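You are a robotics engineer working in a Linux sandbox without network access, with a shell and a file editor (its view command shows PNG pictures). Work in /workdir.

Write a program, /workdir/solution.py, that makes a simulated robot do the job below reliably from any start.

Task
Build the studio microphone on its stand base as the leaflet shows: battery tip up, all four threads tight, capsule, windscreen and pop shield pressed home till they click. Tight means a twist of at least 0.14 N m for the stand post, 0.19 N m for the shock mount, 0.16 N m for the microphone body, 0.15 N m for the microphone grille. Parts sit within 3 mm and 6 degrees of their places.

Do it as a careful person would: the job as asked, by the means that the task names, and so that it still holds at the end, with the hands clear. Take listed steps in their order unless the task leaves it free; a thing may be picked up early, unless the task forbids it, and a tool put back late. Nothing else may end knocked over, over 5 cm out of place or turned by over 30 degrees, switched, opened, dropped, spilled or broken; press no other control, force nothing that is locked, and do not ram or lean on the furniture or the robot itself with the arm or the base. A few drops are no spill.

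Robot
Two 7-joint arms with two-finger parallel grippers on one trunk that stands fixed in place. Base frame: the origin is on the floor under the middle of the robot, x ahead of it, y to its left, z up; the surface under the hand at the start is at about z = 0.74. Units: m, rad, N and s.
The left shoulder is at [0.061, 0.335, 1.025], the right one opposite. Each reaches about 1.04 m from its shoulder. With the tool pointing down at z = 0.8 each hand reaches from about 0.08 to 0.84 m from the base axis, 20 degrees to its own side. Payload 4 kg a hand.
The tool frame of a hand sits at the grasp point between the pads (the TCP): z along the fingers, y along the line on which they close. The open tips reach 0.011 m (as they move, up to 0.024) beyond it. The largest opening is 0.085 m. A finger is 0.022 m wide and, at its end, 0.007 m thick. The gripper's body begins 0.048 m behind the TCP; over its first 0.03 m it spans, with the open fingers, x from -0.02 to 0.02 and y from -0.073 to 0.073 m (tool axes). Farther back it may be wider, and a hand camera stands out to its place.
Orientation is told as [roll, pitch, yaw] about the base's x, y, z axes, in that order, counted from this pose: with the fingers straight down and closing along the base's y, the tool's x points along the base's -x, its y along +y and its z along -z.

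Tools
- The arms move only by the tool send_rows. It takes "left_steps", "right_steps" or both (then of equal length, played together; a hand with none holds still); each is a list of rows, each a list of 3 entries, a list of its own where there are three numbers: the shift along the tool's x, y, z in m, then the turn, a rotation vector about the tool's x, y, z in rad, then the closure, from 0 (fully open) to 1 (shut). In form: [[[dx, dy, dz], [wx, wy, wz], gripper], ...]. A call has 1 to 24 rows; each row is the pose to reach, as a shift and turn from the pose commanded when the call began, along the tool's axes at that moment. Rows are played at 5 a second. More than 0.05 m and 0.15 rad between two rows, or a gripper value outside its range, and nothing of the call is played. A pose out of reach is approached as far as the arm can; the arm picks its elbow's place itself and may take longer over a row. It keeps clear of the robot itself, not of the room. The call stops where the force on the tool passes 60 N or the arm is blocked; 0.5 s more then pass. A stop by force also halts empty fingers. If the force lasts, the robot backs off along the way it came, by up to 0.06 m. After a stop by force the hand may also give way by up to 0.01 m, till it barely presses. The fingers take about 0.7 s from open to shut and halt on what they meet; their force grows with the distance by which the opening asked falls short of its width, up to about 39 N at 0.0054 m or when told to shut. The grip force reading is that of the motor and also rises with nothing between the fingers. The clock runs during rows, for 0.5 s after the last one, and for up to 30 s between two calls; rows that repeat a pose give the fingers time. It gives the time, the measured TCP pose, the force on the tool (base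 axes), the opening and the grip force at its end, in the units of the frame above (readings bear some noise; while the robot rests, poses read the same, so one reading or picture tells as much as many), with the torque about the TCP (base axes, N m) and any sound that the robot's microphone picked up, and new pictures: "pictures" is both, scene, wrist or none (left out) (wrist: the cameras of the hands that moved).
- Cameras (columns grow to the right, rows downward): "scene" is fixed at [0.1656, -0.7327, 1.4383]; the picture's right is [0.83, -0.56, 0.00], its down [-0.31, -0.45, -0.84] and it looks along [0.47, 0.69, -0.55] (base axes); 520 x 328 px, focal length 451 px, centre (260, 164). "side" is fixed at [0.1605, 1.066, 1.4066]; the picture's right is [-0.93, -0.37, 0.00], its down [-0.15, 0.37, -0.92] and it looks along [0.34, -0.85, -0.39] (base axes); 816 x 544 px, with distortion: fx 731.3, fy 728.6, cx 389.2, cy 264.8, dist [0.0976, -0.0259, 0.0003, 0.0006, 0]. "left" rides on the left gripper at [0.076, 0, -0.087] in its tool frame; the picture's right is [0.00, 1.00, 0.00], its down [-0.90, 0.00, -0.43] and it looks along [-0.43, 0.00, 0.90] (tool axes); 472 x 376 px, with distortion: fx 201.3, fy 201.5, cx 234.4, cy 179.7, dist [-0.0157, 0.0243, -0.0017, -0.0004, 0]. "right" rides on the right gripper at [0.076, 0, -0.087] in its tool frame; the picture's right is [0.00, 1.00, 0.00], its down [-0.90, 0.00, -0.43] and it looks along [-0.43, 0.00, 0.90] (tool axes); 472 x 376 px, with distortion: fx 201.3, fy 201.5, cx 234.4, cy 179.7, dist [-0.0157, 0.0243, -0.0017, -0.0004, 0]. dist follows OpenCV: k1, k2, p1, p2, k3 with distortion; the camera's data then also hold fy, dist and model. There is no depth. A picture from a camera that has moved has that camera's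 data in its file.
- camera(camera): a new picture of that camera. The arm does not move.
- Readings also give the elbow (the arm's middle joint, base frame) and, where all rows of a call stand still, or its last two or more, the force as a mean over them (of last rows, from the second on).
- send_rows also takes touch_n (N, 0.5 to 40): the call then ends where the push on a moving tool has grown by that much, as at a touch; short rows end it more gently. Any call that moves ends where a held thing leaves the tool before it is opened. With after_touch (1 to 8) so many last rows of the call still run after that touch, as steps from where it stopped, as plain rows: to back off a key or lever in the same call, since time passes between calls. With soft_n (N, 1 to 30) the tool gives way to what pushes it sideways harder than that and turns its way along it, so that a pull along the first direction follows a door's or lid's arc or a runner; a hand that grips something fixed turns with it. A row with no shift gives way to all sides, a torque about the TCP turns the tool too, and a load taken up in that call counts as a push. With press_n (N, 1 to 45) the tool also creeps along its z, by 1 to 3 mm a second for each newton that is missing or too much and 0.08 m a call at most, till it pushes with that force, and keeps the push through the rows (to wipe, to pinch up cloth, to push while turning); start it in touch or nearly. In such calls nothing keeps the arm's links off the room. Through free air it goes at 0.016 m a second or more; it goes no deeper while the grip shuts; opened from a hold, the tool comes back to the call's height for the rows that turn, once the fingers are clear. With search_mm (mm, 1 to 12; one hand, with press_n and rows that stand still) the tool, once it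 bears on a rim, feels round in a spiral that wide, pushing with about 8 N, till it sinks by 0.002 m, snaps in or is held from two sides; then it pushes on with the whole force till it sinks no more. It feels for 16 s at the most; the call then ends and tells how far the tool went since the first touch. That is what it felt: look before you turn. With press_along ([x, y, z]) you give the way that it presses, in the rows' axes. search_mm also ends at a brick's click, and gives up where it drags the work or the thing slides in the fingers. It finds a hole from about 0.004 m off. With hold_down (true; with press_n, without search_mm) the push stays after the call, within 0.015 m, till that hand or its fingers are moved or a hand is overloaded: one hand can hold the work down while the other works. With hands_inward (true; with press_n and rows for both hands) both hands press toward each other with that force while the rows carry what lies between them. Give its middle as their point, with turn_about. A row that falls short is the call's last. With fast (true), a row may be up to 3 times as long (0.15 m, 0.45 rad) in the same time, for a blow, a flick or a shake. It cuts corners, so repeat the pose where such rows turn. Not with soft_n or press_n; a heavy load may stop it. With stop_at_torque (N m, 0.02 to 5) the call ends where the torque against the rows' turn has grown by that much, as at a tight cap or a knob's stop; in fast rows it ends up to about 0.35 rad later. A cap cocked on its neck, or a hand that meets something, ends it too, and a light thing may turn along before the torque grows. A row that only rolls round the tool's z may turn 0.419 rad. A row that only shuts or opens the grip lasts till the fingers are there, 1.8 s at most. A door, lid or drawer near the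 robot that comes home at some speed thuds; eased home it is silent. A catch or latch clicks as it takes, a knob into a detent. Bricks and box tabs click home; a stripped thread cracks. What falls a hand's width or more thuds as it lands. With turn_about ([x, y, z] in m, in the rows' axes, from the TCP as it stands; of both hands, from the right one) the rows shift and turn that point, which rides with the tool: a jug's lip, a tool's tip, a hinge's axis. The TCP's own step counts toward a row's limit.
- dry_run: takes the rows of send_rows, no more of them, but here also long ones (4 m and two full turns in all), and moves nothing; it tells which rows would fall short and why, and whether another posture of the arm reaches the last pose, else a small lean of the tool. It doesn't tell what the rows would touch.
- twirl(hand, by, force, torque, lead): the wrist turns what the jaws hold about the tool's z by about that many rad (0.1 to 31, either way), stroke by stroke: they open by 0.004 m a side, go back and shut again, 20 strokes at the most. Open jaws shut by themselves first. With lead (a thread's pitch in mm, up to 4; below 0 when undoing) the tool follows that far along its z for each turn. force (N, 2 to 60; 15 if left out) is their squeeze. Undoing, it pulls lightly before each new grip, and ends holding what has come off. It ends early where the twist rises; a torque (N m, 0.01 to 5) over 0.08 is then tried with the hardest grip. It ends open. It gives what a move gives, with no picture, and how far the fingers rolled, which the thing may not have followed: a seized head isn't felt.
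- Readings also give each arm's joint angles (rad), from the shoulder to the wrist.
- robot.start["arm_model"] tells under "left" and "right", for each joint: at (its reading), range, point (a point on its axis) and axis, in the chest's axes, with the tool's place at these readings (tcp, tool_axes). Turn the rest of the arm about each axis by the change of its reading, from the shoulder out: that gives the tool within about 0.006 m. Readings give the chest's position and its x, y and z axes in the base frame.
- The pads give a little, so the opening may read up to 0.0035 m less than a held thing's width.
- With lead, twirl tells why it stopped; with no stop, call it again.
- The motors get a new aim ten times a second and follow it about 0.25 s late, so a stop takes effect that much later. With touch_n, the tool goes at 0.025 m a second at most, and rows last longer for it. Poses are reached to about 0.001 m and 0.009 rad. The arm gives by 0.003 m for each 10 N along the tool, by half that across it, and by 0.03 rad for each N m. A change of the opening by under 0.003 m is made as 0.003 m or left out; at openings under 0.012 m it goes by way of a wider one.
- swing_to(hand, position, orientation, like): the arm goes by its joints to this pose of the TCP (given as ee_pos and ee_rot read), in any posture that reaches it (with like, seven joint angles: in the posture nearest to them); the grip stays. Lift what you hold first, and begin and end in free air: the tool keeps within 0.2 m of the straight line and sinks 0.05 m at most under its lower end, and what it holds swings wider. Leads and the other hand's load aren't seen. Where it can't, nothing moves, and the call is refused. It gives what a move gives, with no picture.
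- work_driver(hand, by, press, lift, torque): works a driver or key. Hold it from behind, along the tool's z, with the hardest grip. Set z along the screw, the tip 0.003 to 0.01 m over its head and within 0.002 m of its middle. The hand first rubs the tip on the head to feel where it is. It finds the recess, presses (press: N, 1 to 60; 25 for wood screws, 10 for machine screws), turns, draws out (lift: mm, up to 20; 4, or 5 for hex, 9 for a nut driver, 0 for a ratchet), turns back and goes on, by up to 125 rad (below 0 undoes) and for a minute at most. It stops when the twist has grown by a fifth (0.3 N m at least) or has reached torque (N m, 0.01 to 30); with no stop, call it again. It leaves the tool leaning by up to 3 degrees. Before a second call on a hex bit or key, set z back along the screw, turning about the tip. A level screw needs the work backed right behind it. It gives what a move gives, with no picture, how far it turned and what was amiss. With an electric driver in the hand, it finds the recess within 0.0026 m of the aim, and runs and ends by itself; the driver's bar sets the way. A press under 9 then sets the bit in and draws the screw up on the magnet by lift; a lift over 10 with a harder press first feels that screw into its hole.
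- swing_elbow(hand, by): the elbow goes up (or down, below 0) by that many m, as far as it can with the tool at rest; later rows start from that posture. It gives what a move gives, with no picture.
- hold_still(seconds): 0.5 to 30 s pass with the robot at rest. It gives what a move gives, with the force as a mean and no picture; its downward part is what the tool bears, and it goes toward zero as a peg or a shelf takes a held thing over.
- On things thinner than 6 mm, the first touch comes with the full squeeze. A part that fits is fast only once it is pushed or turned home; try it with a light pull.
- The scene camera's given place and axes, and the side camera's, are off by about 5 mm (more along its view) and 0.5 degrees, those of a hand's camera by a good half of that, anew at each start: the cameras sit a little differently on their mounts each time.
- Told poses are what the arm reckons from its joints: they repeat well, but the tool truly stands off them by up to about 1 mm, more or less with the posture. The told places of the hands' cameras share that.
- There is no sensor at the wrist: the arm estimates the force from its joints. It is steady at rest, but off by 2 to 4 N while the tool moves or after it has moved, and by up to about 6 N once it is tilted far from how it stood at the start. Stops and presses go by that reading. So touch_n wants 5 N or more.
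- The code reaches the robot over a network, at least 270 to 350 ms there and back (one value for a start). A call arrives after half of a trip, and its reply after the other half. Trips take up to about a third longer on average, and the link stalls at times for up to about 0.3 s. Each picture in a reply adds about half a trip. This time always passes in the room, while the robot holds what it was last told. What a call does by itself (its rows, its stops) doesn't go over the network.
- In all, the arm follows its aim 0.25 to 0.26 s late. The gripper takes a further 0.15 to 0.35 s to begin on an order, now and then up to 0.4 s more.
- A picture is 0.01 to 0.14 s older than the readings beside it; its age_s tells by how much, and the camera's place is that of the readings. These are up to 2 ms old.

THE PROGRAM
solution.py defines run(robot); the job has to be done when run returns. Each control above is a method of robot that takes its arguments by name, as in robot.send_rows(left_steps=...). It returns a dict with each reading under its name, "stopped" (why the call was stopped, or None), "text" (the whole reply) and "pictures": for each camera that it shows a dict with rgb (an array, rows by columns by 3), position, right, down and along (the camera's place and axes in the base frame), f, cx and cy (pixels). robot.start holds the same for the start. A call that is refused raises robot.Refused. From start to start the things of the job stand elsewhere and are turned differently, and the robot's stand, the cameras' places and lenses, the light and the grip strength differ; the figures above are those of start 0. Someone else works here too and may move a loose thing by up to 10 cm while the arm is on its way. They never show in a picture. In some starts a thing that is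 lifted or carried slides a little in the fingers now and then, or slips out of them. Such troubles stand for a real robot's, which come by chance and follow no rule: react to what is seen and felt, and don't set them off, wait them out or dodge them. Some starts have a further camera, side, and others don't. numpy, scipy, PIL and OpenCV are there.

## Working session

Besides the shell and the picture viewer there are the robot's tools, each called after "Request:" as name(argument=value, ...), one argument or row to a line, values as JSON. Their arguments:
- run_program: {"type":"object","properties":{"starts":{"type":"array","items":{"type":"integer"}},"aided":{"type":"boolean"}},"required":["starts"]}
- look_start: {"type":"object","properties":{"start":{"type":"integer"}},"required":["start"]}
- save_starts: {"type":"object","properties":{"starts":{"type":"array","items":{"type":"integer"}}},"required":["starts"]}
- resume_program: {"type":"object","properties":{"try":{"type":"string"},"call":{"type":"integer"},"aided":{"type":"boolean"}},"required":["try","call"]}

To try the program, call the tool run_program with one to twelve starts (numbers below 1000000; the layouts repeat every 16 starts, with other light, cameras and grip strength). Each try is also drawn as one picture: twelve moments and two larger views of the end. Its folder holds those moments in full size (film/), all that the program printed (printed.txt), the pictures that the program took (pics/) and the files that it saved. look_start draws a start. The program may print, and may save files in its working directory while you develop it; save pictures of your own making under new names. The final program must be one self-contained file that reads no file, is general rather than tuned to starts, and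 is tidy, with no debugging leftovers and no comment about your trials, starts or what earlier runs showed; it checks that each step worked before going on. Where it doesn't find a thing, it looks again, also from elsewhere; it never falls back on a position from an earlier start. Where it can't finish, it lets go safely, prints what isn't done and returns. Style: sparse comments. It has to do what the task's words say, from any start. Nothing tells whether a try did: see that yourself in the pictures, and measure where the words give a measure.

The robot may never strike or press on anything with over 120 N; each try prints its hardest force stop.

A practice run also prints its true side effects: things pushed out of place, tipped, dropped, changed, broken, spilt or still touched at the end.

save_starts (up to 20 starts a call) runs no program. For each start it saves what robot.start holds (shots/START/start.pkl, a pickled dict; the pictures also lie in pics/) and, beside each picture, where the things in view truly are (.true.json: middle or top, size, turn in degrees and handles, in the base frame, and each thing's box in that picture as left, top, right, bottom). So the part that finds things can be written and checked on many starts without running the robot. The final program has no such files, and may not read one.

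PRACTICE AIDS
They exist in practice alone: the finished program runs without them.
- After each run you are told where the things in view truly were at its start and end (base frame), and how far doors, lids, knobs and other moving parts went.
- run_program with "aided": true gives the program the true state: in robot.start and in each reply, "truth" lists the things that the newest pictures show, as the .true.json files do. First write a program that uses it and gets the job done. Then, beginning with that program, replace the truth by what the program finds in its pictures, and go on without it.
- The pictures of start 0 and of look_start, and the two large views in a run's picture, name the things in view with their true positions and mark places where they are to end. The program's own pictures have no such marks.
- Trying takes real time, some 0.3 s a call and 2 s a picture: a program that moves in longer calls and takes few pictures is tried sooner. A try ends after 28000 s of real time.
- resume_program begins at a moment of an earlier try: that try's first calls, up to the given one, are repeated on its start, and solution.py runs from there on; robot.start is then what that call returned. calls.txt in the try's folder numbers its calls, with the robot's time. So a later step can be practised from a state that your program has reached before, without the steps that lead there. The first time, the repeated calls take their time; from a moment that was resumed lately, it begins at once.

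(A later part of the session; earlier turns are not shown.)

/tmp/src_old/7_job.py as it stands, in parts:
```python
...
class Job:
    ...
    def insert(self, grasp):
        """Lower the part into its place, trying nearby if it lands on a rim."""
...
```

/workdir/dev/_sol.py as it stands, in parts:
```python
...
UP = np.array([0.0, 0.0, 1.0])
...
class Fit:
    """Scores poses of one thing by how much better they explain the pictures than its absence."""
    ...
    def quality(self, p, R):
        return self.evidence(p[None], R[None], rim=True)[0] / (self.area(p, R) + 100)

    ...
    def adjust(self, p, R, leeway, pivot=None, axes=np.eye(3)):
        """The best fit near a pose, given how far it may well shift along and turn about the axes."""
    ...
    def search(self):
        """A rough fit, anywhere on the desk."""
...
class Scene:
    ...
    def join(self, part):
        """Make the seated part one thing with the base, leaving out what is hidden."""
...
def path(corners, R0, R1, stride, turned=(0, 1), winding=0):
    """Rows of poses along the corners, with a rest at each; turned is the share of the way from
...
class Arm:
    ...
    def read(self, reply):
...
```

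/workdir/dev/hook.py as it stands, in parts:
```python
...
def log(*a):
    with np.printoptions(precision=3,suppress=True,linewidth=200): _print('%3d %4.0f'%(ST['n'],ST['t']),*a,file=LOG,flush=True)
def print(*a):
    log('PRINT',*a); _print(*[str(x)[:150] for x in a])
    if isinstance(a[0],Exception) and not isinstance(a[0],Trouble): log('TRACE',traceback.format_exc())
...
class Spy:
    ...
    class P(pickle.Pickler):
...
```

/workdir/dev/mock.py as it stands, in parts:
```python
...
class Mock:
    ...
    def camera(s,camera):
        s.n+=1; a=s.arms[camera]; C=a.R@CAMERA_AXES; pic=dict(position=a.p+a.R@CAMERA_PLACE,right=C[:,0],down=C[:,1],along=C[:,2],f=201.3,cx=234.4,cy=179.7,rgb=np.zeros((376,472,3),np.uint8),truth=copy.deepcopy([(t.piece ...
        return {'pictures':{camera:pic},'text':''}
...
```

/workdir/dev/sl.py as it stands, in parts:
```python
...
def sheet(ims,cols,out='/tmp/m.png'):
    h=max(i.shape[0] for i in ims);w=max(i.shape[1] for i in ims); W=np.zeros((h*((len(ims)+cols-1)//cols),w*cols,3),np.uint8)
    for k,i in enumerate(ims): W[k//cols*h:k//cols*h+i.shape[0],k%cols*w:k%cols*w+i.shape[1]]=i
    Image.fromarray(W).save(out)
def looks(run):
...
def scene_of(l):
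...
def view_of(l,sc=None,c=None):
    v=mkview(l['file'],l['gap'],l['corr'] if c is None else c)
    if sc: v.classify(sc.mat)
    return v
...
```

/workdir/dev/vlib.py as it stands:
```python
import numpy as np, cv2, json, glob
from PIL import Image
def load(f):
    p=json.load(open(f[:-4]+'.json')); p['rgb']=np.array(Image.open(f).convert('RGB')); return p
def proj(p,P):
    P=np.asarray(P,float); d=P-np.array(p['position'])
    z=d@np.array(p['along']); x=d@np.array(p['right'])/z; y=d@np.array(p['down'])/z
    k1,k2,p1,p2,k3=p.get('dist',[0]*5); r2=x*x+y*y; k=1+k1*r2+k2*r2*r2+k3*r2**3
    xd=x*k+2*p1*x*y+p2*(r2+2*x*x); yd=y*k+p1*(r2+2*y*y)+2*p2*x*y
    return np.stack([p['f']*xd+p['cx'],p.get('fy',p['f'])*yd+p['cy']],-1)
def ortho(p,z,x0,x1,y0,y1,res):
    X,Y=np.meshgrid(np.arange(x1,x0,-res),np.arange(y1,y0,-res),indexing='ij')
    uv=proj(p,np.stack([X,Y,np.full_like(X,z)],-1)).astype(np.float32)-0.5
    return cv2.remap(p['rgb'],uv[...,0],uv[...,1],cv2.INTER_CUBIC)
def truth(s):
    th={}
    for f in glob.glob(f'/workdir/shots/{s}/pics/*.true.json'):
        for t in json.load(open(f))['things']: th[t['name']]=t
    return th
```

```bash
cd /workdir/runs && echo == 125; grep -n -B22 -A28 "did not stay on" 042_start125/log.txt | cut -c1-200; echo == 134; grep -n -B10 -A12 "did not close" 042_start134/log.txt | cut -c1-200
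```

```text
== 125
45-228  652     touch at +27.9 F [-0.4  0.9  0.4]
46-233  659     touch at +28.0 F [-0.2 -0.5  1.3]
47-234  661     touch at +28.0 F [-0.2 -0.2  1.2]
48-239  668     touch at +27.9 F [-0.3  1.4  2.2]
49-240  670     touch at +27.9 F [-0.4  1.   1.6]
50-245  677     touch at +28.2 F [-0.8 -0.2  1.4]
51-246  679     touch at +28.0 F [-0.7  1.3  0.9]
52-251  686     touch at +27.8 F [0.  1.2 1.1]
53-252  688     touch at +27.8 F [-0.4  0.8  1.2]
54-257  695     touch at +28.0 F [0.7 1.3 1.6]
55-258  697     touch at +28.0 F [0.9 1.3 1.6]
56-263  704     touch at +28.0 F [-0.3  1.   0.6]
57-264  705     touch at +28.0 F [-0.5  0.5  0.4]
58-269  713     touch at +27.8 F [-0.9  1.4  1.4]
59-270  714     touch at +27.8 F [-0.8  1.6  1.4]
60-275  722     touch at +28.0 F [0.8 0.2 1.1]
61-276  723     touch at +28.0 F [0.8 0.2 1. ]
62-281  730     touch at +28.1 F [-2.   0.7  0.7]
63-282  732     touch at +28.1 F [-1.7  0.5  0.5]
64-286  737     send_rows ['stopped in row 2 (right hand): the held thing left the tool']
65-286  737 PRINT the shock mount slipped out of the fingers
66-295  754 felt (-7.1)
67:295  754 PRINT the shock mount did not stay on
68-295  754 == step shock mount
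69-295  754 survey for: ['shock mount']
70-318  813 tower at (376.3 -36.9 758.0) tilt 0
71-322  828 review 1 shock mount at (434.9 28.0 761.9) tilt 164 q 2.8 
72-326  841 review 2 shock mount at (434.4 33.9 759.5) tilt 165 q 2.9 
73-327  847 pick shock mount l L a145 lean 20 m12 w54
74-333  856 there 6398 q 2.54 d 1.2
75-338  873     touch at +10.5 F [ 2.3 -1.9  0.7]
76-341  878 set shock mount (452.2 123.9 767.1)
77-346  899 review 1 shock mount at (446.9 107.7 767.3) tilt 90 q 2.6 
78-348  904 review 2 shock mount at (446.7 108.0 767.3) tilt 90 q 2.9 
79-349  908 pick shock mount r S a68 lean 22 m12 w54
80-355  917 there 7871 q 3.00 d 0.5
81-361  936     touch at +9.6 F [-1.7  3.5  2.9]
82-364  940 set shock mount (562.1 102.4 752.0)
83-368  957 review 1 shock mount at (562.3 99.9 769.1) tilt 0 q 3.0 
84-370  964 review 2 shock mount at (561.1 100.7 769.1) tilt 0 q 3.1 
85-371  970 pick shock mount r F a0 lean 0 m7 w54
86-377  979 there 7208 q 2.99 d 1.8
87-384  996 hold at (414.3 -70.3 875.6) tilt 0
88-389 1009     touch at +8.6 F [ 2.9  1.5 -1.1]
89-414 1139     twirl 0.0 sum 18.9 [ 0.394  0.614 -0.522  1.831  0.408  0.808  0.852] the twist at the wrist rose to the torque asked for [-0.2, 0.11, -0.18] []
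90-420 1151     touch at +4.8 F [-2.3  0.5  2.8]
91-422 1154 felt (-2.2)
92-422 1154 == step body
93-428 1168 tower at (376.0 -36.9 758.0) tilt 0
94-430 1175 review 1 body at (624.7 -14.9 774.0) tilt 90 q 2.2 
95-432 1182 review 2 body at (624.7 -14.9 774.0) tilt 90 q 2.4 
== 134
7- 38  110     posture right [ 0.377  0.656 -0.618  2.021  0.621  0.658  0.222] model [ 0.807  0.557 -0.002  2.038  0.006  0.548  0.815]
8- 39  112     touch at +15.1 F [ -0.9   0.6 -14.3]
9- 42  117 set base (323.6 -50.2 740.0)
10- 61  162 calib left (-0.1 0.9 7.9 -4.4 -2.7 1.4) at (325.7 -47.4 758.0) tilt 0
11- 78  204 calib right (1.7 -3.3 -2.7 -3.4 -0.9 4.4) at (325.8 -48.0 758.0) tilt 0
12- 84  220 tower at (325.8 -48.0 758.0) tilt 0
13- 86  224 review 1 post at (476.3 153.6 763.0) tilt 90 q 1.9 
14- 88  230 review 2 post at (477.3 154.6 763.0) tilt 90 q 2.1 
15- 89  235 pick post r L a105 lean 15 m7 w22
16- 95  245 there 313 q -0.29 d 24.8
17: 96  247 PRINT the fingers did not close on the post
18-103  265 review 1 post at (523.2 108.7 763.0) tilt 90 q 2.0 
19-106  277 review 2 post at (523.2 106.1 763.0) tilt 90 q 2.2 
20-107  282 pick post r L a105 lean 15 m4 w22
21-110  288 there 1876 q 1.66 d 1.1
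22-114  302     touch at +10.5 F [-0.9  0.2  2.7]
23-117  307 set post (476.8 -49.1 763.0)
24-120  318 review 1 post at (499.3 -63.1 763.0) tilt 90 q 1.8 
25-122  322 review 2 post at (499.3 -63.1 763.0) tilt 90 q 1.8 
26-123  327 pick post r S a68 lean 22 m12 w22
27-129  336 there 1992 q 1.49 d 3.4
28-135  353     touch at +10.3 F [-0.3 -0.3  3.8]
29-138  358 set post (503.0 -142.1 752.0)
```

```bash
cd /workdir/runs && sed -n 22,46p 042_start125/log.txt | cut -c1-200; for f in 027_start12 027_start14 031_start28 036_start108; do echo == $f; grep -B4 -A2 blocked $f/log.txt | cut -c1-200; done; ls 042_start125/pics | sed -n 20,50p | tr '\n' ' '; cat ../dev/sl.py
```

```text
124  333 pick post r F a0 lean 0 m12 w22
130  342 there 2107 q 0.72 d 4.9
137  357 hold at (420.2 -64.9 841.7) tilt 0
139  366     touch at +9.0 F [ 1.3 -0.7  0.6]
164  499     twirl 0.6 sum 18.7 [ 0.469  0.667 -0.405  1.843  0.38   0.705  0.586] the twist at the wrist rose to the torque asked for [0.07, -0.02, -0.22] []
170  510     touch at +6.8 F [0. 0. 2.]
172  514 felt (-0.2)
172  514 == step shock mount
178  529 tower at (382.5 -32.3 758.0) tilt 0
180  537 review 1 shock mount at (707.7 -36.9 769.0) tilt 0 q 2.7 
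182  543 review 2 shock mount at (707.7 -36.2 769.0) tilt 0 q 2.8 
183  550 pick shock mount r S a15 lean 15 m12 w54
189  559 there 8092 q 2.87 d 1.3
194  573     touch at +9.3 F [-1.3  1.   1.4]
197  577 set shock mount (582.2 -138.7 752.0)
199  582 review 1 shock mount at (580.7 -140.2 769.0) tilt 0 q 2.7 
201  588 review 2 shock mount at (581.4 -139.7 769.0) tilt 0 q 2.8 
202  594 pick shock mount r F a0 lean 0 m12 w54
208  603 there 7375 q 2.93 d 1.5
219  634 hold at (420.8 -63.1 875.7) tilt 0
221  642     touch at +22.4 F [2.3 2.1 1.6]
222  643     touch at +22.4 F [2.8 2.3 1.5]
227  650     touch at +27.9 F [-0.3  0.5  0.7]
228  652     touch at +27.9 F [-0.4  0.9  0.4]
233  659     touch at +28.0 F [-0.2 -0.5  1.3]
== 027_start12
  0    0 survey for: ['base', 'post', 'shock mount', 'body', 'battery', 'capsule', 'grille', 'windscreen', 'pop shield']
 24   63 review 1 base at (618.6 62.8 770.0) tilt 0 err (-0.4 -1.2 0.0) dtilt 0 dyaw -0.8 q 3.6 
 26   67 review 2 base at (618.8 62.8 770.0) tilt 0 err (-0.2 -1.2 0.0) dtilt 0 dyaw -1.6 q 3.6 
 27   70 pick base r S a0 lean 0 m12 cost 1.6
 34   84     send_rows ['stops so far: 1', 'stopped in row 5 (right hand): the arm was blocked; the commanded pose is now the measured one']
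 34   84 PRINT the base did not come up
 35   91     send_rows ['stops so far: 1']
== 027_start14
  0    0 survey for: ['base', 'post', 'shock mount', 'body', 'battery', 'capsule', 'grille', 'windscreen', 'pop shield']
 23   61 review 1 base at (686.7 -73.4 770.0) tilt 0 err (1.7 -5.4 0.0) dtilt 0 dyaw 0.1 q 3.6 
 25   66 review 2 base at (686.7 -71.4 770.0) tilt 0 err (1.7 -3.4 0.0) dtilt 0 dyaw 0.4 q 3.6 
 26   69 pick base r S a0 lean 0 m12 cost 1.5
 33   83     send_rows ['stops so far: 1', 'stopped in row 5 (right hand): the arm was blocked; the commanded pose is now the measured one']
 33   83 PRINT the base did not come up
 34   86     send_rows ['stops so far: 1', 'stopped in row 11 (right hand): the held thing left the tool; the commanded pose is now the measured one']
== 031_start28
 22   63 review 1 base at (620.3 60.0 770.7) tilt 1 err (1.3 -4.0 0.7) dtilt 1 dyaw -1.1 q 3.6 
 24   67 review 2 base at (620.3 59.5 771.0) tilt 1 err (1.3 -4.5 1.0) dtilt 1 dyaw -1.1 q 3.6 
 25   70 pick base r S a0 lean 1 m12 w26
 30   81     gap 25.5 F [3.9 8.2 0.9]
 31   83     send_rows ['stopped in row 5 (right hand): the arm was blocked']
 31   83 PRINT the base did not come up
 34   93     touch at +11.0 F [  0.5  -1.1 -13.2]
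== 036_start108
  0    0 survey for: ['base', 'post', 'shock mount', 'body', 'battery', 'capsule', 'grille', 'windscreen', 'pop shield']
 24   66 review 1 base at (617.5 63.9 770.0) tilt 0 q 3.7 
 26   70 review 2 base at (617.5 64.4 770.0) tilt 0 q 3.7 
 27   73 pick base r S a0 lean 0 m12 w26
 34   87     send_rows ['stopped in row 5 (right hand): the arm was blocked']
 34   87 PRINT the base did not come up
 35   90     send_rows ['stopped in row 9 (right hand): the held thing left the tool']
019_right.png 022_right.json 022_right.png 024_right.json 024_right.png 028_left.json 028_left.png 031_left.json 031_left.png 033_left.json 033_left.png 036_left.json 036_left.png 040_right.json 040_right.png 043_right.json 043_right.png 045_right.json 045_right.png 048_right.json 048_right.png 051_right.json 051_right.png 053_right.json 053_right.png 062_right.json 062_right.png 080_left.json 080_left.png 082_left.json 082_left.png """loads the src parts as one module"""
import glob,types,sys
sys.path.insert(0,'/workdir/dev')
src=''.join(open(f).read() for f in sorted(glob.glob('/workdir/src/[0-9]*.py')))
if open('/workdir/dev/_sol.py').read()!=src: open('/workdir/dev/_sol.py','w').write(src)
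from _sol import *
import _sol as S
import vlib, json, pickle, time
from PIL import Image
FULL={'base':'stand base','post':'stand post','shock mount':'shock mount','body':'microphone body','battery':'microphone battery','capsule':'microphone capsule','grille':'microphone grille','windscreen':'foam windscreen','pop shield':'pop shield'}
def picfiles(d): return [f for f in sorted(glob.glob(f'{d}/pics/*.png')) if '/000' not in f and ('left' in f or 'right' in f)]
def mkview(f,gap=.085,c=np.zeros(6)):
    p=vlib.load(f); v=View(p,c,gap); v.file=f
    K=np.array([[v.focal[0],0,v.centre[0]],[0,v.focal[1],v.centre[1]],[0,0,1]]); v.rgb=cv2.undistort(p['rgb'],K,np.array(p['dist'])); return v
def views(s): return [mkview(f) for f in picfiles(f'/workdir/surv/{s}')]
PAL=np.array([(255,0,255),(200,160,100),(70,120,120),(230,230,200),(90,90,90),(0,0,0),(120,0,0),(170,190,255),(200,200,60),(255,200,0),(255,255,255),(0,160,0),(130,100,200),(255,80,0),(0,255,255)],np.uint8)
def crop(v,t,p=None,R=None,sc=4,w=40,lines=True):
    p=t.p if p is None else p; R=t.R if R is None else R
    c=v.project(p+R[:,2]*t.length/2); M=np.array([[sc,0,sc*(w-c[0])],[0,sc,sc*(w-c[1])]],float)
    im=cv2.warpAffine(v.rgb,M,(2*w*sc,2*w*sc),flags=cv2.INTER_CUBIC)
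    uv=(v.project(placed(t.corners,p,R))-c+w)*sc
    for i in range(len(t.pieces)*lines):
        cv2.polylines(im,[cv2.convexHull(np.clip(uv[t.cuts[i]:t.cuts[i+1]]*16,-1e5,1e5).astype(np.int32))],True,(0,255,255),1,cv2.LINE_AA,4)
    return im
def sheet(ims,cols,out='/tmp/m.png'):
    h=max(i.shape[0] for i in ims);w=max(i.shape[1] for i in ims); W=np.zeros((h*((len(ims)+cols-1)//cols),w*cols,3),np.uint8)
    for k,i in enumerate(ims): W[k//cols*h:k//cols*h+i.shape[0],k%cols*w:k%cols*w+i.shape[1]]=i
    Image.fromarray(W).save(out)
def looks(run):
    d=glob.glob(f'/workdir/runs/{run}*')[0] if '/' not in run else run; out={}; f=open(d+'/looks.pkl','rb')
    while True:
        try: l=pickle.load(f)
        except EOFError: break
        out[l['n']]=l
    F=sorted(picfiles(d),key=lambda f:int(f.split('/')[-1].split('_')[0]))[-len(out):]
    for l,f in zip(out.values(),F): l['file']=f; assert l['hand'] in f
    return out
def scene_of(l):
    sc=Scene(); m=object.__new__(Mat); m.p,m.R=l['mat']; m.leaflet_normal=np.array([-np.cos(LEAFLET_LEAN),0,np.sin(LEAFLET_LEAN)]); sc.mat=m
    for name,(place,pieces) in FIXTURES.items():
        f=Thing(name,pieces); f.p,f.R=m.p+m.R@place,m.R; sc.fixtures.append(f); sc.holder=f
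    for n in SHAPES:
        if n in l['parts']: sc.parts[n].p,sc.parts[n].R=l['parts'][n]
        else: sc.join(sc.parts[n])
    if l['n']>60: sc.fitted.append(sc.base)
    return sc
def view_of(l,sc=None,c=None):
    v=mkview(l['file'],l['gap'],l['corr'] if c is None else c)
    if sc: v.classify(sc.mat)
    return v
def cls(v):
    im=PAL[v.odds[...,:-1].argmax(2)]; im[~v.seen]//=3; return im
def outline(v,things,im=None):
    im=(v.rgb if im is None else im).copy()
    for t in things:
        uv=v.project(placed(t.corners,t.p,t.R))
        for i in range(len(t.pieces)): cv2.polylines(im,[cv2.convexHull(np.clip(uv[t.cuts[i]:t.cuts[i+1]]*16,-1e5,1e5).astype(np.int32))],True,(0,255,255),1,cv2.LINE_AA,4)
    return im
def state(run,n=-1):
    d=glob.glob(f'/workdir/runs/{run}')[0]; f=sorted(glob.glob(d+'/state*.pkl'))[n] if n<0 else d+'/state%03d.pkl'%n
    def rv(o,memo):
        if isinstance(o,dict) and '__cls' in o:
            if id(o) not in memo:
                memo[id(o)]=x=object.__new__(getattr(S,o['__cls']))
                for k,v in o.items():
                    if k!='__cls': setattr(x,k,rv(v,memo))
            return memo[id(o)]
        if isinstance(o,dict): return {k:rv(v,memo) for k,v in o.items()}
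        if isinstance(o,list): return [rv(v,memo) for v in o]
        return o
    raw=pickle.load(open(f,'rb')); st=rv(raw,{}); arms={}
    for h in SIDES: arms[h]=a=object.__new__(Arm); vars(a).update(st['arms'][h])
    for t in st['scene'].parts.values(): t.stood=getattr(t,'stood',[])
    return st['scene'],arms
def topview(sc,out='/tmp/m.png',hands=()):
    im=np.full((700,1000,3),230,np.uint8); P=lambda p:np.int32(np.c_[500-p[...,1].ravel()*1000,900-p[...,0].ravel()*1000])
    cv2.polylines(im,[P(placed(np.array([[0,-.275,0],[0,.275,0],[.4,.275,0],[.4,-.275,0.]]),sc.mat.p,sc.mat.R))],True,(0,120,120))
    cv2.polylines(im,[P(placed(np.array([[.25,-.215,0],[.25,.215,0]]),sc.mat.p,sc.mat.R))],True,(0,0,0))
    for t in sc.things():
        c=placed(t.corners,t.p,t.R)
        for i in range(len(t.pieces)): cv2.polylines(im,[cv2.convexHull(P(c[t.cuts[i]:t.cuts[i+1]]))],True,(200,0,0))
    for sp in hands:
        for s,c in zip(sp,P(sp[:,:3])): cv2.circle(im,tuple(c),int(s[3]*1000)+1,(0,0,255))
    Image.fromarray(im).save(out)
```

```bash
cd /workdir && grep -E "tower|calib" runs/042_start125/log.txt | head -8; cat > /tmp/v.py <<'E'
import sys; sys.path.insert(0,'/workdir/dev')
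from sl import *
L=looks('/workdir/runs/042_start125')
ims=[]
for n in (208,219,384):
    l=L[n]; sc=scene_of(l); v=view_of(l,sc)
    ims.append(cv2.resize(v.rgb,None,fx=1.4,fy=1.4))
sheet(ims,3)
E
python3 /tmp/v.py; ls runs/042_start125/film
```

```text
 75  190 calib left (2.3 2.6 -1.0 -12.9 -4.7 1.2) at (383.0 -31.5 758.0) tilt 0
 91  230 calib right (0.7 -1.9 0.3 -6.6 2.2 7.0) at (382.7 -32.3 758.0) tilt 0
 97  245 tower at (382.7 -32.3 758.0) tilt 0
178  529 tower at (382.5 -32.3 758.0) tilt 0
318  813 tower at (376.3 -36.9 758.0) tilt 0
428 1168 tower at (376.0 -36.9 758.0) tilt 0
524 1491 tower at (375.6 -36.7 758.0) tilt 0
597 1686 tower at (375.6 -36.7 758.0) tilt 0
00_0s.png
01_79s.png
02_125s.png
03_212s.png
04_342s.png
05_554s.png
06_768s.png
07_1062s.png
08_1314s.png
09_1623s.png
10_1900s.png
11_2277s.png
```

View /tmp/m.png

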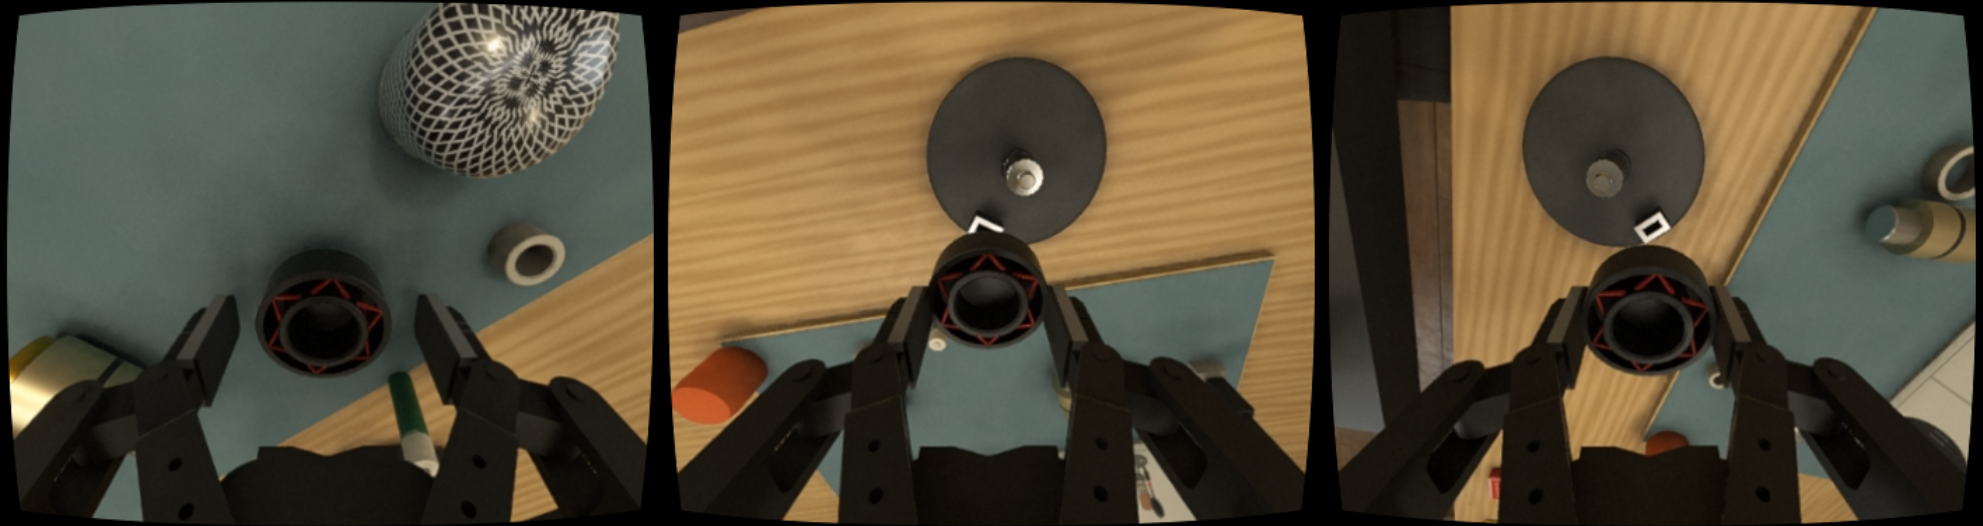

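```bash
cd /workdir && cat src/4_scene.py
```

```text
SURE = 0.35
# Against an unknown backdrop, only the battery's green is rare enough to count for much.
UNKNOWN_GAIN = np.where(np.arange(MIRROR + 3) == 1 + GREEN, 2.0, 0.2)


class Fit:
    """Scores poses of one thing by how much better they explain the pictures than its absence."""

    def __init__(self, scene, thing, views):
        self.scene, self.thing, self.views, self.gains = scene, thing, views, []
        for view in views:
            expected, taken = scene.expected(view, scene.things(thing))
            fixtures = [fixture for fixture in scene.fixtures if fixture is not thing]
            fixed = cv2.dilate(np.uint8(scene.expected(view, fixtures)[1]), np.ones((7, 7))) > 0
            gain = np.zeros((*taken.shape, MIRROR + 3), np.float32)
            gain[..., 1:-1] = view.odds - np.take_along_axis(view.odds, expected[..., None], 2)
            gain[..., -1] = -gain.max(axis=2)
            gain[expected == UNKNOWN] = np.clip(gain[expected == UNKNOWN], -1, UNKNOWN_GAIN)
            gain[expected == PAPER] = np.minimum(gain[expected == PAPER], 1)
            gain[taken] = np.maximum(gain[taken], 0) / 2
            gain[fixed] = np.maximum(gain[fixed], 0) / 3
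            gain[~view.seen] = 0
            self.gains.append(gain)
        self.index = np.arange(taken.size).reshape(taken.shape) * (MIRROR + 3)

    def evidence(self, p, R, rim=False):
        """Summed gain of each pose; with rim, less what is left unexplained just around it."""
        total = np.zeros(len(p))
        for view, gain in zip(self.views, self.gains):
            for i, (window, labels) in enumerate(view.paint(self.thing, p, R, 4 * rim)):
                if rim and labels.size:
                    near, far = (cv2.dilate(labels, np.ones((n, n), np.uint8)) for n in (3, 9))
                    labels[(far > 0) & (near == 0)] = MIRROR + 2
                total[i] += gain.take(self.index[window] + labels).sum()
        return total

    def area(self, p, R):
        """The pixels that the thing would show in all the pictures together."""
        return sum(np.count_nonzero(view.seen[window] & (labels > 0)) for view in self.views
                   for window, labels in view.paint(self.thing, p[None], R[None]))

    def in_sight(self):
        """Whether some picture shows most of the place where the thing is thought to be."""
        skin = placed(self.thing.skin, self.thing.p, self.thing.R)
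        return any(view.sample(view.seen, skin)[1].mean() > 0.7 for view in self.views)

    def quality(self, p, R):
        return self.evidence(p[None], R[None], rim=True)[0] / (self.area(p, R) + 100)

    def settle(self, p, R):
        points = placed(self.thing.skin, p, R)
        return p - UP * (points[..., 2] - self.scene.height(points, self.thing)).min(axis=-1)[..., None]

    def refine(self, p, R, step=0.004, halvings=3):
        thing = self.thing
        centre = UP * thing.length / 2
        if thing.round:
            R = frame(R[:, 2], UP + [0.01, 0.003, 0])
        middle, area = p + R @ centre, self.area(p, R) + 100
        lever = max(thing.length / 2, thing.radius)

        def poses(changes):
            changes = np.pad(changes, ((0, 0), (0, thing.round)))
            turned = R @ turn(changes[:, 3:] / lever)
            rest = self.settle(middle + changes[:, :3] - turned @ centre, turned)
            return rest + UP * changes[:, 2:3], turned

        def score(changes):
            ps, Rs = poses(changes)
            height = (ps + Rs @ centre)[:, 2] + 2 * np.abs(changes[:, 2])
            return self.evidence(ps, Rs) / area - 25 * height

        best, _ = climb(score, [step] * (6 - thing.round), halvings)
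        ps, Rs = poses(best[None])
        return ps[0], Rs[0]

    def adjust(self, p, R, leeway, pivot=None, axes=np.eye(3)):
        """The best fit near a pose, given how far it may well shift along and turn about the axes."""
        freedoms = np.diag(leeway)[np.flatnonzero(leeway)]
        pivot = p if pivot is None else pivot

        def poses(changes):
            shift, spin = (half @ axes.T for half in np.hsplit(changes @ freedoms, 2))
            return pivot + shift + turn(spin) @ (p - pivot), turn(spin) @ R

        best, _ = climb(lambda changes: self.evidence(*poses(changes)) - 10 * norm(changes) ** 2,
                        [0.5] * len(freedoms), 4)
        ps, Rs = poses(best[None])
        return ps[0], Rs[0]

    def at_rest(self, p, R):
        """The best fit near a pose that stands or lies flat."""
        thing = self.thing
        middle = p + R[:, 2] * thing.length / 2
        if thing.round:
            R = frame(R[:, 2], UP + [0.01, 0.003, 0])
        steepest = R[:, np.abs(R[2]).argmax()]
        R = turn(swing(steepest * np.sign(steepest[2]), UP)) @ R
        p = self.settle(middle - R[:, 2] * thing.length / 2, R)
        yaw = 0 if thing.round and abs(R[2, 2]) > 0.5 else 0.2
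        return self.adjust(p, R, [0.008, 0.008, 0, 0, 0, yaw], p + R[:, 2] * thing.length / 2)

    def propped(self, p, R):
        """Whether there is a step or a thing that it could lean on; a slender part stands or falls."""
        thing, skin = self.thing, placed(self.thing.skin, p, R)
        if thing.round and thing.length > 3.5 * thing.radius and abs(R[2, 2]) > 0.7:
            return False
        gap = self.scene.clearance(np.pad(skin, ((0, 0), (0, 1))), thing)
        return np.ptp(self.scene.height(skin, thing)) > 0 or gap < (0.002 if thing.round else 0.012)

    def track(self, p, R):
        """The best fit near a pose, or like it, in which the thing could stay."""
        free = [self.refine(*pose, 0.002, 2) for pose in self.variants(*self.refine(p, R))]
        poses = [self.at_rest(*pose) for pose in [(p, R), *free]]
        return self.choose(poses + [pose for pose in free if self.propped(*pose)])

    def find(self, least=SURE):
        """The thing's pose, near its last one or elsewhere; p is None if it is not in sight."""
        thing, scene = self.thing, self.scene
        if thing.name == "pop shield":
            slots = [(scene.holder.p, scene.holder.R)]
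            if "windscreen" not in scene.parts and scene.base.p is not None:
                slots.append(scene.seat(thing))
            pose = self.choose([self.adjust(*slot, [0.0007, 0.0007, 0, 0.04, 0.04, 0.05]) for slot in slots])
            if self.quality(*pose) > 2 * SURE:
                return pose
        poses = [] if thing.p is None else [self.track(thing.p, thing.R)]
        if not poses or self.quality(*poses[0]) < 3 * SURE or thing.moved_by(*poses[0]) > 0.008:
            poses.append(self.track(*self.search()))
        pose = self.choose(poses)
        free = self.scene.from_walls(placed(thing.skin, *pose)).min() > -0.012
        return pose if free and self.quality(*pose) > least else (None, thing.R)

    def postures(self):
        """Ways the thing may rest: a height at which it shows well, its turns, and how many spots
        to try. The pop shield may also lean on something."""
        thing, around = self.thing, np.linspace(0, 2 * np.pi, 16, endpoint=False)
        low, standing = 1.4 * thing.cue.half.min(), np.array([np.eye(3), TOOL_DOWN])
        if thing.name == "base":
            return [(low, turn(UP * around[:, None]), 6)]
        if thing.round:
            return [(low, np.r_[frame(heading(around), -UP), standing], 6), (thing.length, standing, 4)]
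        return [(low + rise, frame(heading(around) + UP * np.tan(np.arcsin(rise / thing.cue.centre[2])), -UP),
                 2 if rise else 6) for rise in np.arange(0, 0.17, 0.02)]

    def spots(self, height, count):
        """Places on the desk where the pictures agree on a blob like the thing's largest piece."""
        cells, cue = self.scene.mat.cells(), self.thing.cue
        cells[:, 2] = self.scene.height(cells, self.thing) + height
        free = self.scene.from_walls(cells) > 0
        own = [1 + piece.material for piece in self.thing.solids]
        votes, voters = np.zeros(len(cells)), np.zeros(len(cells))
        for view, gain in zip(self.views, self.gains):
            values, seen = view.sample(gain, cells)
            votes += seen * np.maximum(values[:, own].max(axis=1) + values[:, 1 + cue.material], 0)
            voters += seen
        votes = (free * self.odds(cells) * votes / (voters + 0.5)).reshape(len(DESK_CELLS[0]), -1)
        blur = 0.7 * cue.half[0] / CELL
        blobs = cv2.GaussianBlur(votes, (0, 0), blur) - cv2.GaussianBlur(votes, (0, 0), 2.5 * blur)
        peaks = np.flatnonzero(blobs == cv2.dilate(blobs, np.ones((5, 5), np.uint8)))
        return cells[peaks[np.argsort(-blobs.flat[peaks])[:count]]]

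    def search(self):
        """A rough fit, anywhere on the desk."""
        starts = []
        for height, turns, count in self.postures():
            for spot in self.spots(height, count):
                ps = self.settle(spot - turns @ self.thing.cue.centre, turns)
                scores = self.evidence(ps, turns, rim=True) * self.odds(ps)
                starts += [(scores[i], ps[i], turns[i]) for i in np.argsort(-scores)[:3]]
        starts[2:] = sorted(starts[2:], key=lambda start: -start[0])
        return self.choose([self.refine(p, R, 0.006, 1) for _, p, R in starts[:8]])

    def variants(self, p, R):
        """The pose, and others that look much like it."""
        thing, disc = self.thing, self.thing.cue
        if thing.round:
            turns = [R, R @ TOOL_DOWN]
            if thing.length < 2 * thing.radius:
                turns += [np.eye(3), TOOL_DOWN, *frame(heading(np.radians(ROUND[::4])), -UP)]
            return [(p + (R - turned)[:, 2] * thing.length / 2, turned) for turned in turns]
        turns = R @ turn(np.outer(np.radians(np.arange(0, 360, 3)), disc.axes[:, 2]))
        ps = p + (R - turns) @ disc.centre
        best = self.evidence(ps, turns).argmax()
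        return [(ps[best], turns[best])]

    def choose(self, poses):
        ps, Rs = map(np.array, zip(*poses))
        return poses[np.argmax(self.evidence(ps, Rs, rim=True) * self.odds(ps))]

    def odds(self, points):
        """Well beside the mat, what looks like a part is more often something else."""
        return np.interp(np.abs(self.scene.mat.local(points)[:, 1]), [BESIDE_MAT, 0.55], [1, 0.3])


class Scene:
    """What is known of the desk: the mat, what is fixed on it, and the parts."""

    def __init__(self):
        self.mat, self.holder, self.fixtures, self.fitted = None, None, [], []
        self.parts = {name: Thing(name, pieces) for name, pieces in SHAPES.items()}
        self.base, self.earlier_shape = self.parts["base"], None

    def find_mat(self, views):
        self.mat, self.fixtures = Mat(views), []
        for name, (place, pieces) in FIXTURES.items():
            fixture = Thing(name, pieces)
            fixture.p, fixture.R = self.mat.p + self.mat.R @ place, self.mat.R
            self.fixtures.append(fixture)
        self.holder = self.fixtures[-1]

    def things(self, apart_from=None):
        return [thing for thing in (*self.fixtures, *self.parts.values())
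                if thing is not apart_from and thing.p is not None]

    def expected(self, view, things):
        """The material that each pixel should show, and where that is a thing's."""
        expected, taken = view.ground.copy(), np.zeros_like(view.seen)
        for thing in sorted(things, key=lambda t: -norm(t.middle - view.p)):
            (window, labels), = view.paint(thing, thing.p[None], thing.R[None])
            expected[window][labels > 0] = labels[labels > 0] - 1
            taken[window] |= labels > 0
        return expected, taken

    def map_clutter(self, views):
        """Note how far each cell is from what lies beside the mat and is no part."""
        cells = self.mat.cells()
        votes = np.zeros(len(cells))
        for view in views:
            strange = np.sign(np.log(0.3) - view.odds[..., WOOD]) * (self.expected(view, self.things())[0] == WOOD)
            values, seen = view.sample(strange, cells)
            votes += seen * values
        near_part = np.min([part.distance(cells) for part in self.things()], axis=0) < 0.012
        free = (votes <= 0) | near_part | (np.abs(self.mat.local(cells)[:, 1]) < BESIDE_MAT)
        free = free.reshape(len(DESK_CELLS[0]), -1).astype(np.uint8)
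        self.mat.clutter = CELL * cv2.distanceTransform(free, cv2.DIST_L2, 5)

    def height(self, points, thing):
        """Of what the thing could rest on at these points: the desk, the mat or the base's disc."""
        ground, base = self.mat.height(points), self.base
        if base in self.fitted and thing is not base:
            ground[norm(points[..., :2] - base.p[:2]) < base.radius] = base.p[2] + DISC_TOP
        return ground

    def headroom(self, spheres):
        """How far each set of spheres is above the desk and the mat."""
        local = self.mat.local(spheres[..., :3])
        above_mat = np.maximum(local[..., 2], self.mat.outside(local) - 0.0015)
        return (np.minimum(spheres[..., 2] - DESK, above_mat) - spheres[..., 3]).min(axis=-1)

    def from_walls(self, points):
        """How far points are from the leaflets, the wall, the clutter and the robot's trunk."""
        local = self.mat.local(points)
        aside = np.abs(local[..., 1])
        between = np.minimum(aside - LEAFLET_HALF_WIDTH, OTHER_LEAFLETS - aside)
        least = np.max([self.mat.before_leaflet(local), local[..., 2] - LEAFLET_TOP, between], axis=0)
        return np.min([least, WALL - local[..., 0], self.mat.from_clutter(local),
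                       norm(points[..., :2]) - TRUNK], axis=0)

    def clearance(self, spheres, apart_from=None):
        """How far each set of spheres is from all that stands on the desk or around it."""
        least = self.from_walls(spheres[..., :3])
        for thing in self.things(apart_from):
            least = np.minimum(least, thing.distance(spheres[..., :3]))
        return (least - spheres[..., 3]).min(axis=-1)

    def stands(self, part):
        """Whether the part is upright, on level ground."""
        around = part.p + part.radius * heading(np.radians(ROUND))
        return angle_between(part.axis, UP) < 0.1 and np.ptp(self.height(around, part)) == 0

    def seat(self, part):
        """The part's place in the finished microphone; the pop shield's x points at it."""
        p = self.base.p + UP * SEATS[part.name].bottom
        if part.round:
            return p, np.eye(3)
        return p + self.base.R[:, 0] * SOCKET_REACH, self.base.R @ turn(np.pi * UP)

    def join(self, part):
        """Make the seated part one thing with the base, leaving out what is hidden."""
        seat = SEATS[part.name]
        self.fitted.append(part)
        self.earlier_shape = self.base.pieces
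        if seat.pitch:
            self.base.grip = part.grip[0], part.grip[1] + 1000 * seat.bottom, ()
        if part.round:
            lower = [piece.cut(0, -1, seat.joint) if piece.round else piece for piece in self.base.pieces]
            upper = [piece.cut(seat.bottom, seat.joint, 1) for piece in part.pieces]
            self.base.shape([piece for piece in lower + upper if piece])
            del self.parts[part.name]

    def lose_last(self):
        """The part that was joined last has come off again."""
        part = self.fitted.pop()
        self.parts[part.name], part.p = part, None
        self.base.shape(self.earlier_shape)
```

```bash
cd /workdir && cat > dev/t15.py <<'E'
import sys; sys.path.insert(0,'/workdir/dev')
from sl import *
import re
from multiprocessing import Pool
def one(d):
    out=[]
    try: L=looks(d)
    except Exception as e: return [f'{d} {e}']
    lines=open(d+'/log.txt').read().split('\n')
    for n,l in L.items():
        if not l['load']: continue
        sc=scene_of(l); v=view_of(l,sc); part=sc.parts[l['load']]
        fit=Fit(sc,part,[v])
        ss=np.arange(-0.004,0.03,0.001)
        qs=np.array([fit.quality(part.p-s*UP,part.R) for s in ss])
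        p,R=fit.adjust(part.p-ss[qs.argmax()]*UP,part.R,[0.001,0.001,0.002,0,0,0])
        t=[]
        for x in lines:
            if x[:3].strip().isdigit() and int(x[:3])>n:
                m=re.search(r'touch at (\S+)',x)
                if m: t.append(m.group(1))
                elif 'press' in x or 'twirl' in x or 'felt' in x or 'PRINT' in x or 'feel_in' in x: break
        out.append('%-12s %s %4d scan %5.1f adj %s q0 %.1f q %.1f  touches %d %s'%(l['load'],d[-12:],n,ss[qs.argmax()]*1e3,np.round((part.p-p)*1e3,1),qs[4],fit.quality(p,R),len(t),' '.join(t[:6])))
    return out
D=sorted(sum([glob.glob(f'/workdir/runs/{r}_*') for r in sys.argv[1:]],[]))
with Pool(2) as P: R=sum(P.map(one,D),[])
print('\n'.join(sorted(R)))
E
export OMP_NUM_THREADS=1 OPENBLAS_NUM_THREADS=1; time python3 dev/t15.py 036 037 042 > /tmp/t15.txt; wc -l /tmp/t15.txt; head -3 /tmp/t15.txt
```

```text
274 /tmp/t15.txt
battery      036_start100  300 scan   2.0 adj [0.5 0.5 1.1] q0 1.1 q 1.2  touches 4 +39.7 +39.8 +3.7 +6.9
battery      036_start101  430 scan   7.0 adj [-0.4  1.   6.7] q0 1.1 q 2.0  touches 4 +45.4 +46.8 +65.6 +46.6
battery      036_start101  569 scan   3.0 adj [-0.3  0.   2.9] q0 1.6 q 1.8  touches 2 +3.4 +6.8
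real	0m43.220s
user	1m12.732s
sys	0m8.284s
```

```bash
cd /workdir && python3 - <<'E'
import re,numpy as np,collections
rows=collections.defaultdict(list)
for l in open('/tmp/t15.txt'):
    m=re.match(r'(.{12}) (\S+)\s+(\d+) scan\s+(\S+) adj \[(.*?)\] q0 (\S+) q (\S+)\s+touches (\d+) (.*)',l)
    if not m: print('??',l); continue
    rows[m[1].strip()].append((m[2],int(m[3]),float(m[4]),np.array(m[5].split(),float),float(m[6]),float(m[7]),int(m[8]),m[9]))
for k,v in rows.items():
    z=np.array([r[3][2] for r in v]); med=np.median(z)
    print('==',k,len(v),'slide med %.1f'%med,'pct',np.percentile(z,[5,25,75,90]).round(1),'q',np.percentile([r[5] for r in v],[0,10,50]).round(1),'xy',np.percentile([np.hypot(*r[3][:2]) for r in v],[50,90,100]).round(1),'touches',collections.Counter(r[6] for r in v))
    for r in v:
        if abs(r[3][2]-med)>3 or r[6]>2: print('   ',*r)
E
```

```text
== battery 34 slide med 2.3 pct [0.9 1.5 3.5 5. ] q [1.  1.3 1.8] xy [0.3 0.7 1.1] touches Counter({2: 28, 4: 3, 1: 1, 8: 1, 6: 1})
    036_start100 300 2.0 [0.5 0.5 1.1] 1.1 1.2 4 +39.7 +39.8 +3.7 +6.9
    036_start101 430 7.0 [-0.4  1.   6.7] 1.1 2.0 4 +45.4 +46.8 +65.6 +46.6
    037_start123 301 7.0 [-0.2 -0.2  6.9] 0.7 1.3 2 +11.3 +6.7
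    042_start125 561 6.0 [-0.1  0.   6. ] 1.5 2.1 8 +39.6 +39.6 +39.6 +39.6 +39.6 +39.6
    042_start126 591 2.0 [ 0.  -0.   1.1] 1.5 1.6 6 +39.7 +39.7 +39.6 +39.6 +11.6 +6.8
    042_start127 380 4.0 [ 0.  -0.1  3.6] 1.3 1.5 4 +38.8 +38.6 +11.9 +7.0
== body 33 slide med 1.2 pct [-0.5  0.8  3.  14.3] q [0.7 1.  2.1] xy [0.9 1.7 2.5] touches Counter({1: 26, 3: 3, 2: 3, 5: 1})
    036_start100 245 13.0 [ 2.5 -0.4 12. ] 0.7 0.9 1 +8.0
    036_start104 277 16.0 [ 0.  -0.1 15. ] 0.6 1.0 1 +8.1
    036_start108 286 1.0 [ 0.4  0.9 -0.5] 2.4 2.4 3 +19.9 +21.9 +9.0
    036_start109 506 0.0 [-1.1 -0.2 -0.5] 2.4 2.4 3 +20.7 +21.8 +8.5
    037_start116 249 17.0 [ 0.4  0.  17.1] 0.6 1.1 1 +8.1
    037_start118 297 17.0 [ 0.5 -0.5 16.3] 0.5 0.9 1 +13.7
    037_start119 268 17.0 [ 0.5 -0.9 14.9] 0.6 0.7 1 +8.0
    037_start122 253 0.0 [-0.9  1.2 -0.9] 2.2 2.3 3 +19.6 +19.4 +7.9
    042_start126 499 3.0 [ 0.7 -0.5  3. ] 1.8 2.1 5 +20.0 +19.8 +21.4 +21.5 +8.2
== capsule 33 slide med 0.0 pct [-1.4 -0.5  1.4  2.7] q [0.5 0.9 2.8] xy [0.8 1.3 1.8] touches Counter({2: 29, 3: 3, 1: 1})
    036_start101 630 5.0 [-0.  -0.   4.5] 0.7 0.9 2 +5.0 +7.6
    037_start123 363 2.0 [0.  0.5 1. ] 2.4 2.6 3 +16.3 +5.2 +7.4
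    042_start124 439 4.0 [-0.1  0.2  4.5] 0.6 0.9 2 +5.4 +6.1
    042_start125 639 0.0 [-0.8  0.5  0. ] 2.8 2.8 3 +15.8 +5.2 +7.8
    042_start135 489 1.0 [-0.7  1.1 -0.5] 2.8 2.9 3 +15.7 +4.8 +7.3
== grille 33 slide med -0.9 pct [-2.6 -1.5  2.8 21.6] q [0.6 0.7 2.4] xy [1.5 2.  2.2] touches Counter({1: 23, 3: 4, 5: 3, 9: 1, 17: 1, 7: 1})
    036_start100 424 17.0 [ 0.9 -1.6 13.1] 0.5 0.6 5 +11.3 +11.5 +11.3 +11.3 +6.5
    036_start101 796 -1.0 [-1.3  1.5 -2.8] 2.8 2.8 3 +11.5 +11.9 +6.8
    036_start108 485 26.0 [ 1.5  0.3 24. ] 0.9 1.3 5 +23.9 +23.7 +23.6 +24.0 +19.2
    036_start109 668 -2.0 [-0.2  1.9 -4.2] 2.8 2.9 3 +10.2 +11.2 +6.6
    036_start110 528 12.0 [ 1.2 -0.8  9.9] 0.5 0.6 1 +6.5
    037_start112 440 29.0 [ 0.4 -0.5 27.2] 0.7 0.9 9 +11.8 +11.8 +11.7 +11.7 +11.6 +11.7
    037_start116 428 29.0 [ 1.  -1.7 26.5] 0.5 0.6 1 +6.5
    037_start117 410 25.0 [-0.1 -1.8 23.7] 0.5 0.7 3 +11.4 +10.9 +6.7
    037_start120 490 -1.0 [-1.3  0.6 -1.9] 2.7 2.7 3 +11.9 +11.0 +6.7
    037_start123 423 1.0 [-0.3  2.1 -1.2] 2.7 2.7 17 +11.6 +11.5 +11.3 +11.3 +11.4 +11.4
    042_start126 721 13.0 [0.1 1.1 6.5] 1.5 1.6 1 +6.9
    042_start128 543 11.0 [-1.7  0.9  2.8] 2.1 2.3 1 +7.1
    042_start133 501 0.0 [-0.1 -0.2 -1. ] 2.7 2.6 5 +11.9 +11.6 +11.3 +11.0 +6.9
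    042_start134 523 3.0 [-1.9  0.2 -0.2] 1.5 1.6 7 +11.6 +11.5 +11.6 +11.6 +11.4 +11.4
    042_start135 552 16.0 [ 0.1  1.5 12.4] 1.3 1.5 1 +7.0
== pop shield 34 slide med -1.3 pct [-2.9 -2.1  0.8  1.3] q [0.2 0.2 0.3] xy [0.5 1.1 1.5] touches Counter({1: 34})
    037_start118 577 10.0 [-0.5 -0.4 12.9] 0.3 0.6 1 +34.9
    042_start125 791 3.0 [0.2 0.5 3. ] 0.5 0.5 1 +22.6
    042_start134 636 3.0 [-0.1  0.2  3.2] 0.5 0.5 1 +26.2
== post 35 slide med 1.8 pct [-0.   0.9  2.2  2.8] q [1.  1.2 1.4] xy [0.5 1.  1.2] touches Counter({1: 29, 6: 2, 5: 2, 3: 1, 2: 1})
    036_start104 138 2.0 [-0.5 -0.1  2. ] 1.2 1.4 6 +12.4 +13.3 +12.1 +13.8 +12.2 +8.7
    036_start109 363 2.0 [-0.6  0.5  1.8] 0.9 1.0 3 +11.8 +13.6 +8.8
    037_start120 196 -1.0 [-1.2 -0.  -1. ] 1.5 1.5 5 +13.9 +12.7 +13.8 +13.8 +8.8
    042_start126 230 2.0 [0.3 0.2 2. ] 0.9 1.0 5 +12.5 +12.5 +13.8 +13.8 +8.6
    042_start129 118 4.0 [-0.1 -0.9  3. ] 1.2 1.4 6 +12.6 +12.4 +12.5 +12.5 +12.2 +8.7
== shock mount 36 slide med 2.9 pct [1.  2.2 4.  5. ] q [1.5 2.2 2.7] xy [0.6 1.5 2.9] touches Counter({1: 19, 3: 4, 4: 4, 2: 3, 6: 2, 5: 2, 22: 1, 25: 1})
    036_start102 195 2.0 [ 0.9 -0.   1.8] 2.2 2.4 3 +12.8 +13.3 +8.9
    036_start108 204 6.0 [-1.1 -1.3  4.9] 1.9 2.7 6 +13.1 +12.8 +13.6 +14.2 +14.2 +8.9
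    037_start118 238 1.0 [-0.5 -0.3  1. ] 2.6 2.7 3 +12.8 +12.9 +8.8
    037_start119 198 2.0 [-1.2  0.4  2. ] 2.3 2.5 4 +13.3 +13.2 +12.5 +9.3
    037_start120 265 6.0 [-2.9  0.2  2.2] 1.2 1.5 4 +14.1 +14.1 +11.9 +9.1
    037_start121 172 2.0 [ 0.  -0.3  2.2] 2.3 2.5 5 +12.9 +13.0 +13.1 +13.3 +9.0
    037_start122 167 5.0 [-0.5 -0.   3.9] 1.8 2.0 4 +12.7 +12.8 +12.2 +8.7
    042_start124 214 4.0 [-0.5  0.2  4.1] 2.4 3.1 3 +13.0 +13.1 +9.3
    042_start125 219 19.0 [ 1.1  0.5 17.8] 0.2 2.6 22 +22.4 +22.4 +27.9 +27.9 +28.0 +28.0
    042_start126 326 5.0 [ 0.7 -1.5  5. ] 1.9 2.7 25 +13.6 +13.0 +14.2 +14.2 +14.2 +14.2
    042_start129 217 7.0 [-0.6 -1.   5.8] 1.9 3.2 5 +14.4 +14.4 +14.3 +14.3 +9.2
    042_start131 204 4.0 [ 0.8 -0.1  3. ] 2.4 2.8 6 +12.7 +12.1 +14.5 +14.5 +14.4 +9.3
    042_start133 207 5.0 [ 0.4 -0.1  5. ] 2.3 3.1 4 +12.5 +12.4 +12.0 +8.9
    042_start134 246 3.0 [-0.6  0.1  2.7] 2.5 2.8 3 +12.7 +12.9 +9.5
== windscreen 36 slide med 6.0 pct [-1.8  5.   9.  20.6] q [-3.5  0.8  3.2] xy [1.5 3.4 5.4] touches Counter({2: 35, 3: 1})
    036_start100 478 -1.0 [ 0.1 -0.  -0.8] 3.6 3.6 3 +73.4 +4.1 +7.8
    036_start101 841 -3.0 [-0.4  0.3 -1.7] 3.5 3.5 2 +3.0 +7.1
    036_start108 555 28.0 [ 4.2 -1.6 18.5] 0.9 1.1 2 +32.1 +7.6
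    036_start110 580 -2.0 [ 0.  -2.4 -2. ] 0.7 0.7 2 +2.9 +6.9
    037_start112 510 -3.0 [-2.  -2.4 12.8] -3.4 -3.5 2 +5.2 +7.0
    037_start112 558 11.0 [-1.7  0.5 12. ] 2.3 3.3 2 +5.2 +7.0
    037_start120 537 12.0 [ 0.9 -1.1 12.4] 1.7 2.1 2 +9.8 +6.6
    042_start125 758 29.0 [ 1.4 -1.8 25.4] 0.8 0.9 2 +3.2 +7.0
    042_start126 800 29.0 [ 3.8  3.8 48.4] -2.3 -1.0 2 +3.5 +6.9
    042_start126 845 29.0 [ 1.9 -0.6 26.1] 0.9 1.0 2 +3.5 +6.9
    042_start130 588 -2.0 [ 3.9 -2.9 -9.9] -0.7 -0.7 2 +3.1 +7.2
    042_start130 635 29.0 [ 3.2 -1.6 22.6] 0.9 1.0 2 +3.1 +7.2
    042_start134 600 10.0 [ 0.9 -0.5  9.7] 1.9 2.1 2 +7.0 +6.8
```

```bash
cd /workdir && grep -il crack runs/*/log.txt; cp solution.py /tmp/sol_042.py; cat > solution.py <<'E'
def run(robot):
    r = robot.camera(camera="right")
    print(robot.start["text"][:900])
E
```

```text
(no output)
```

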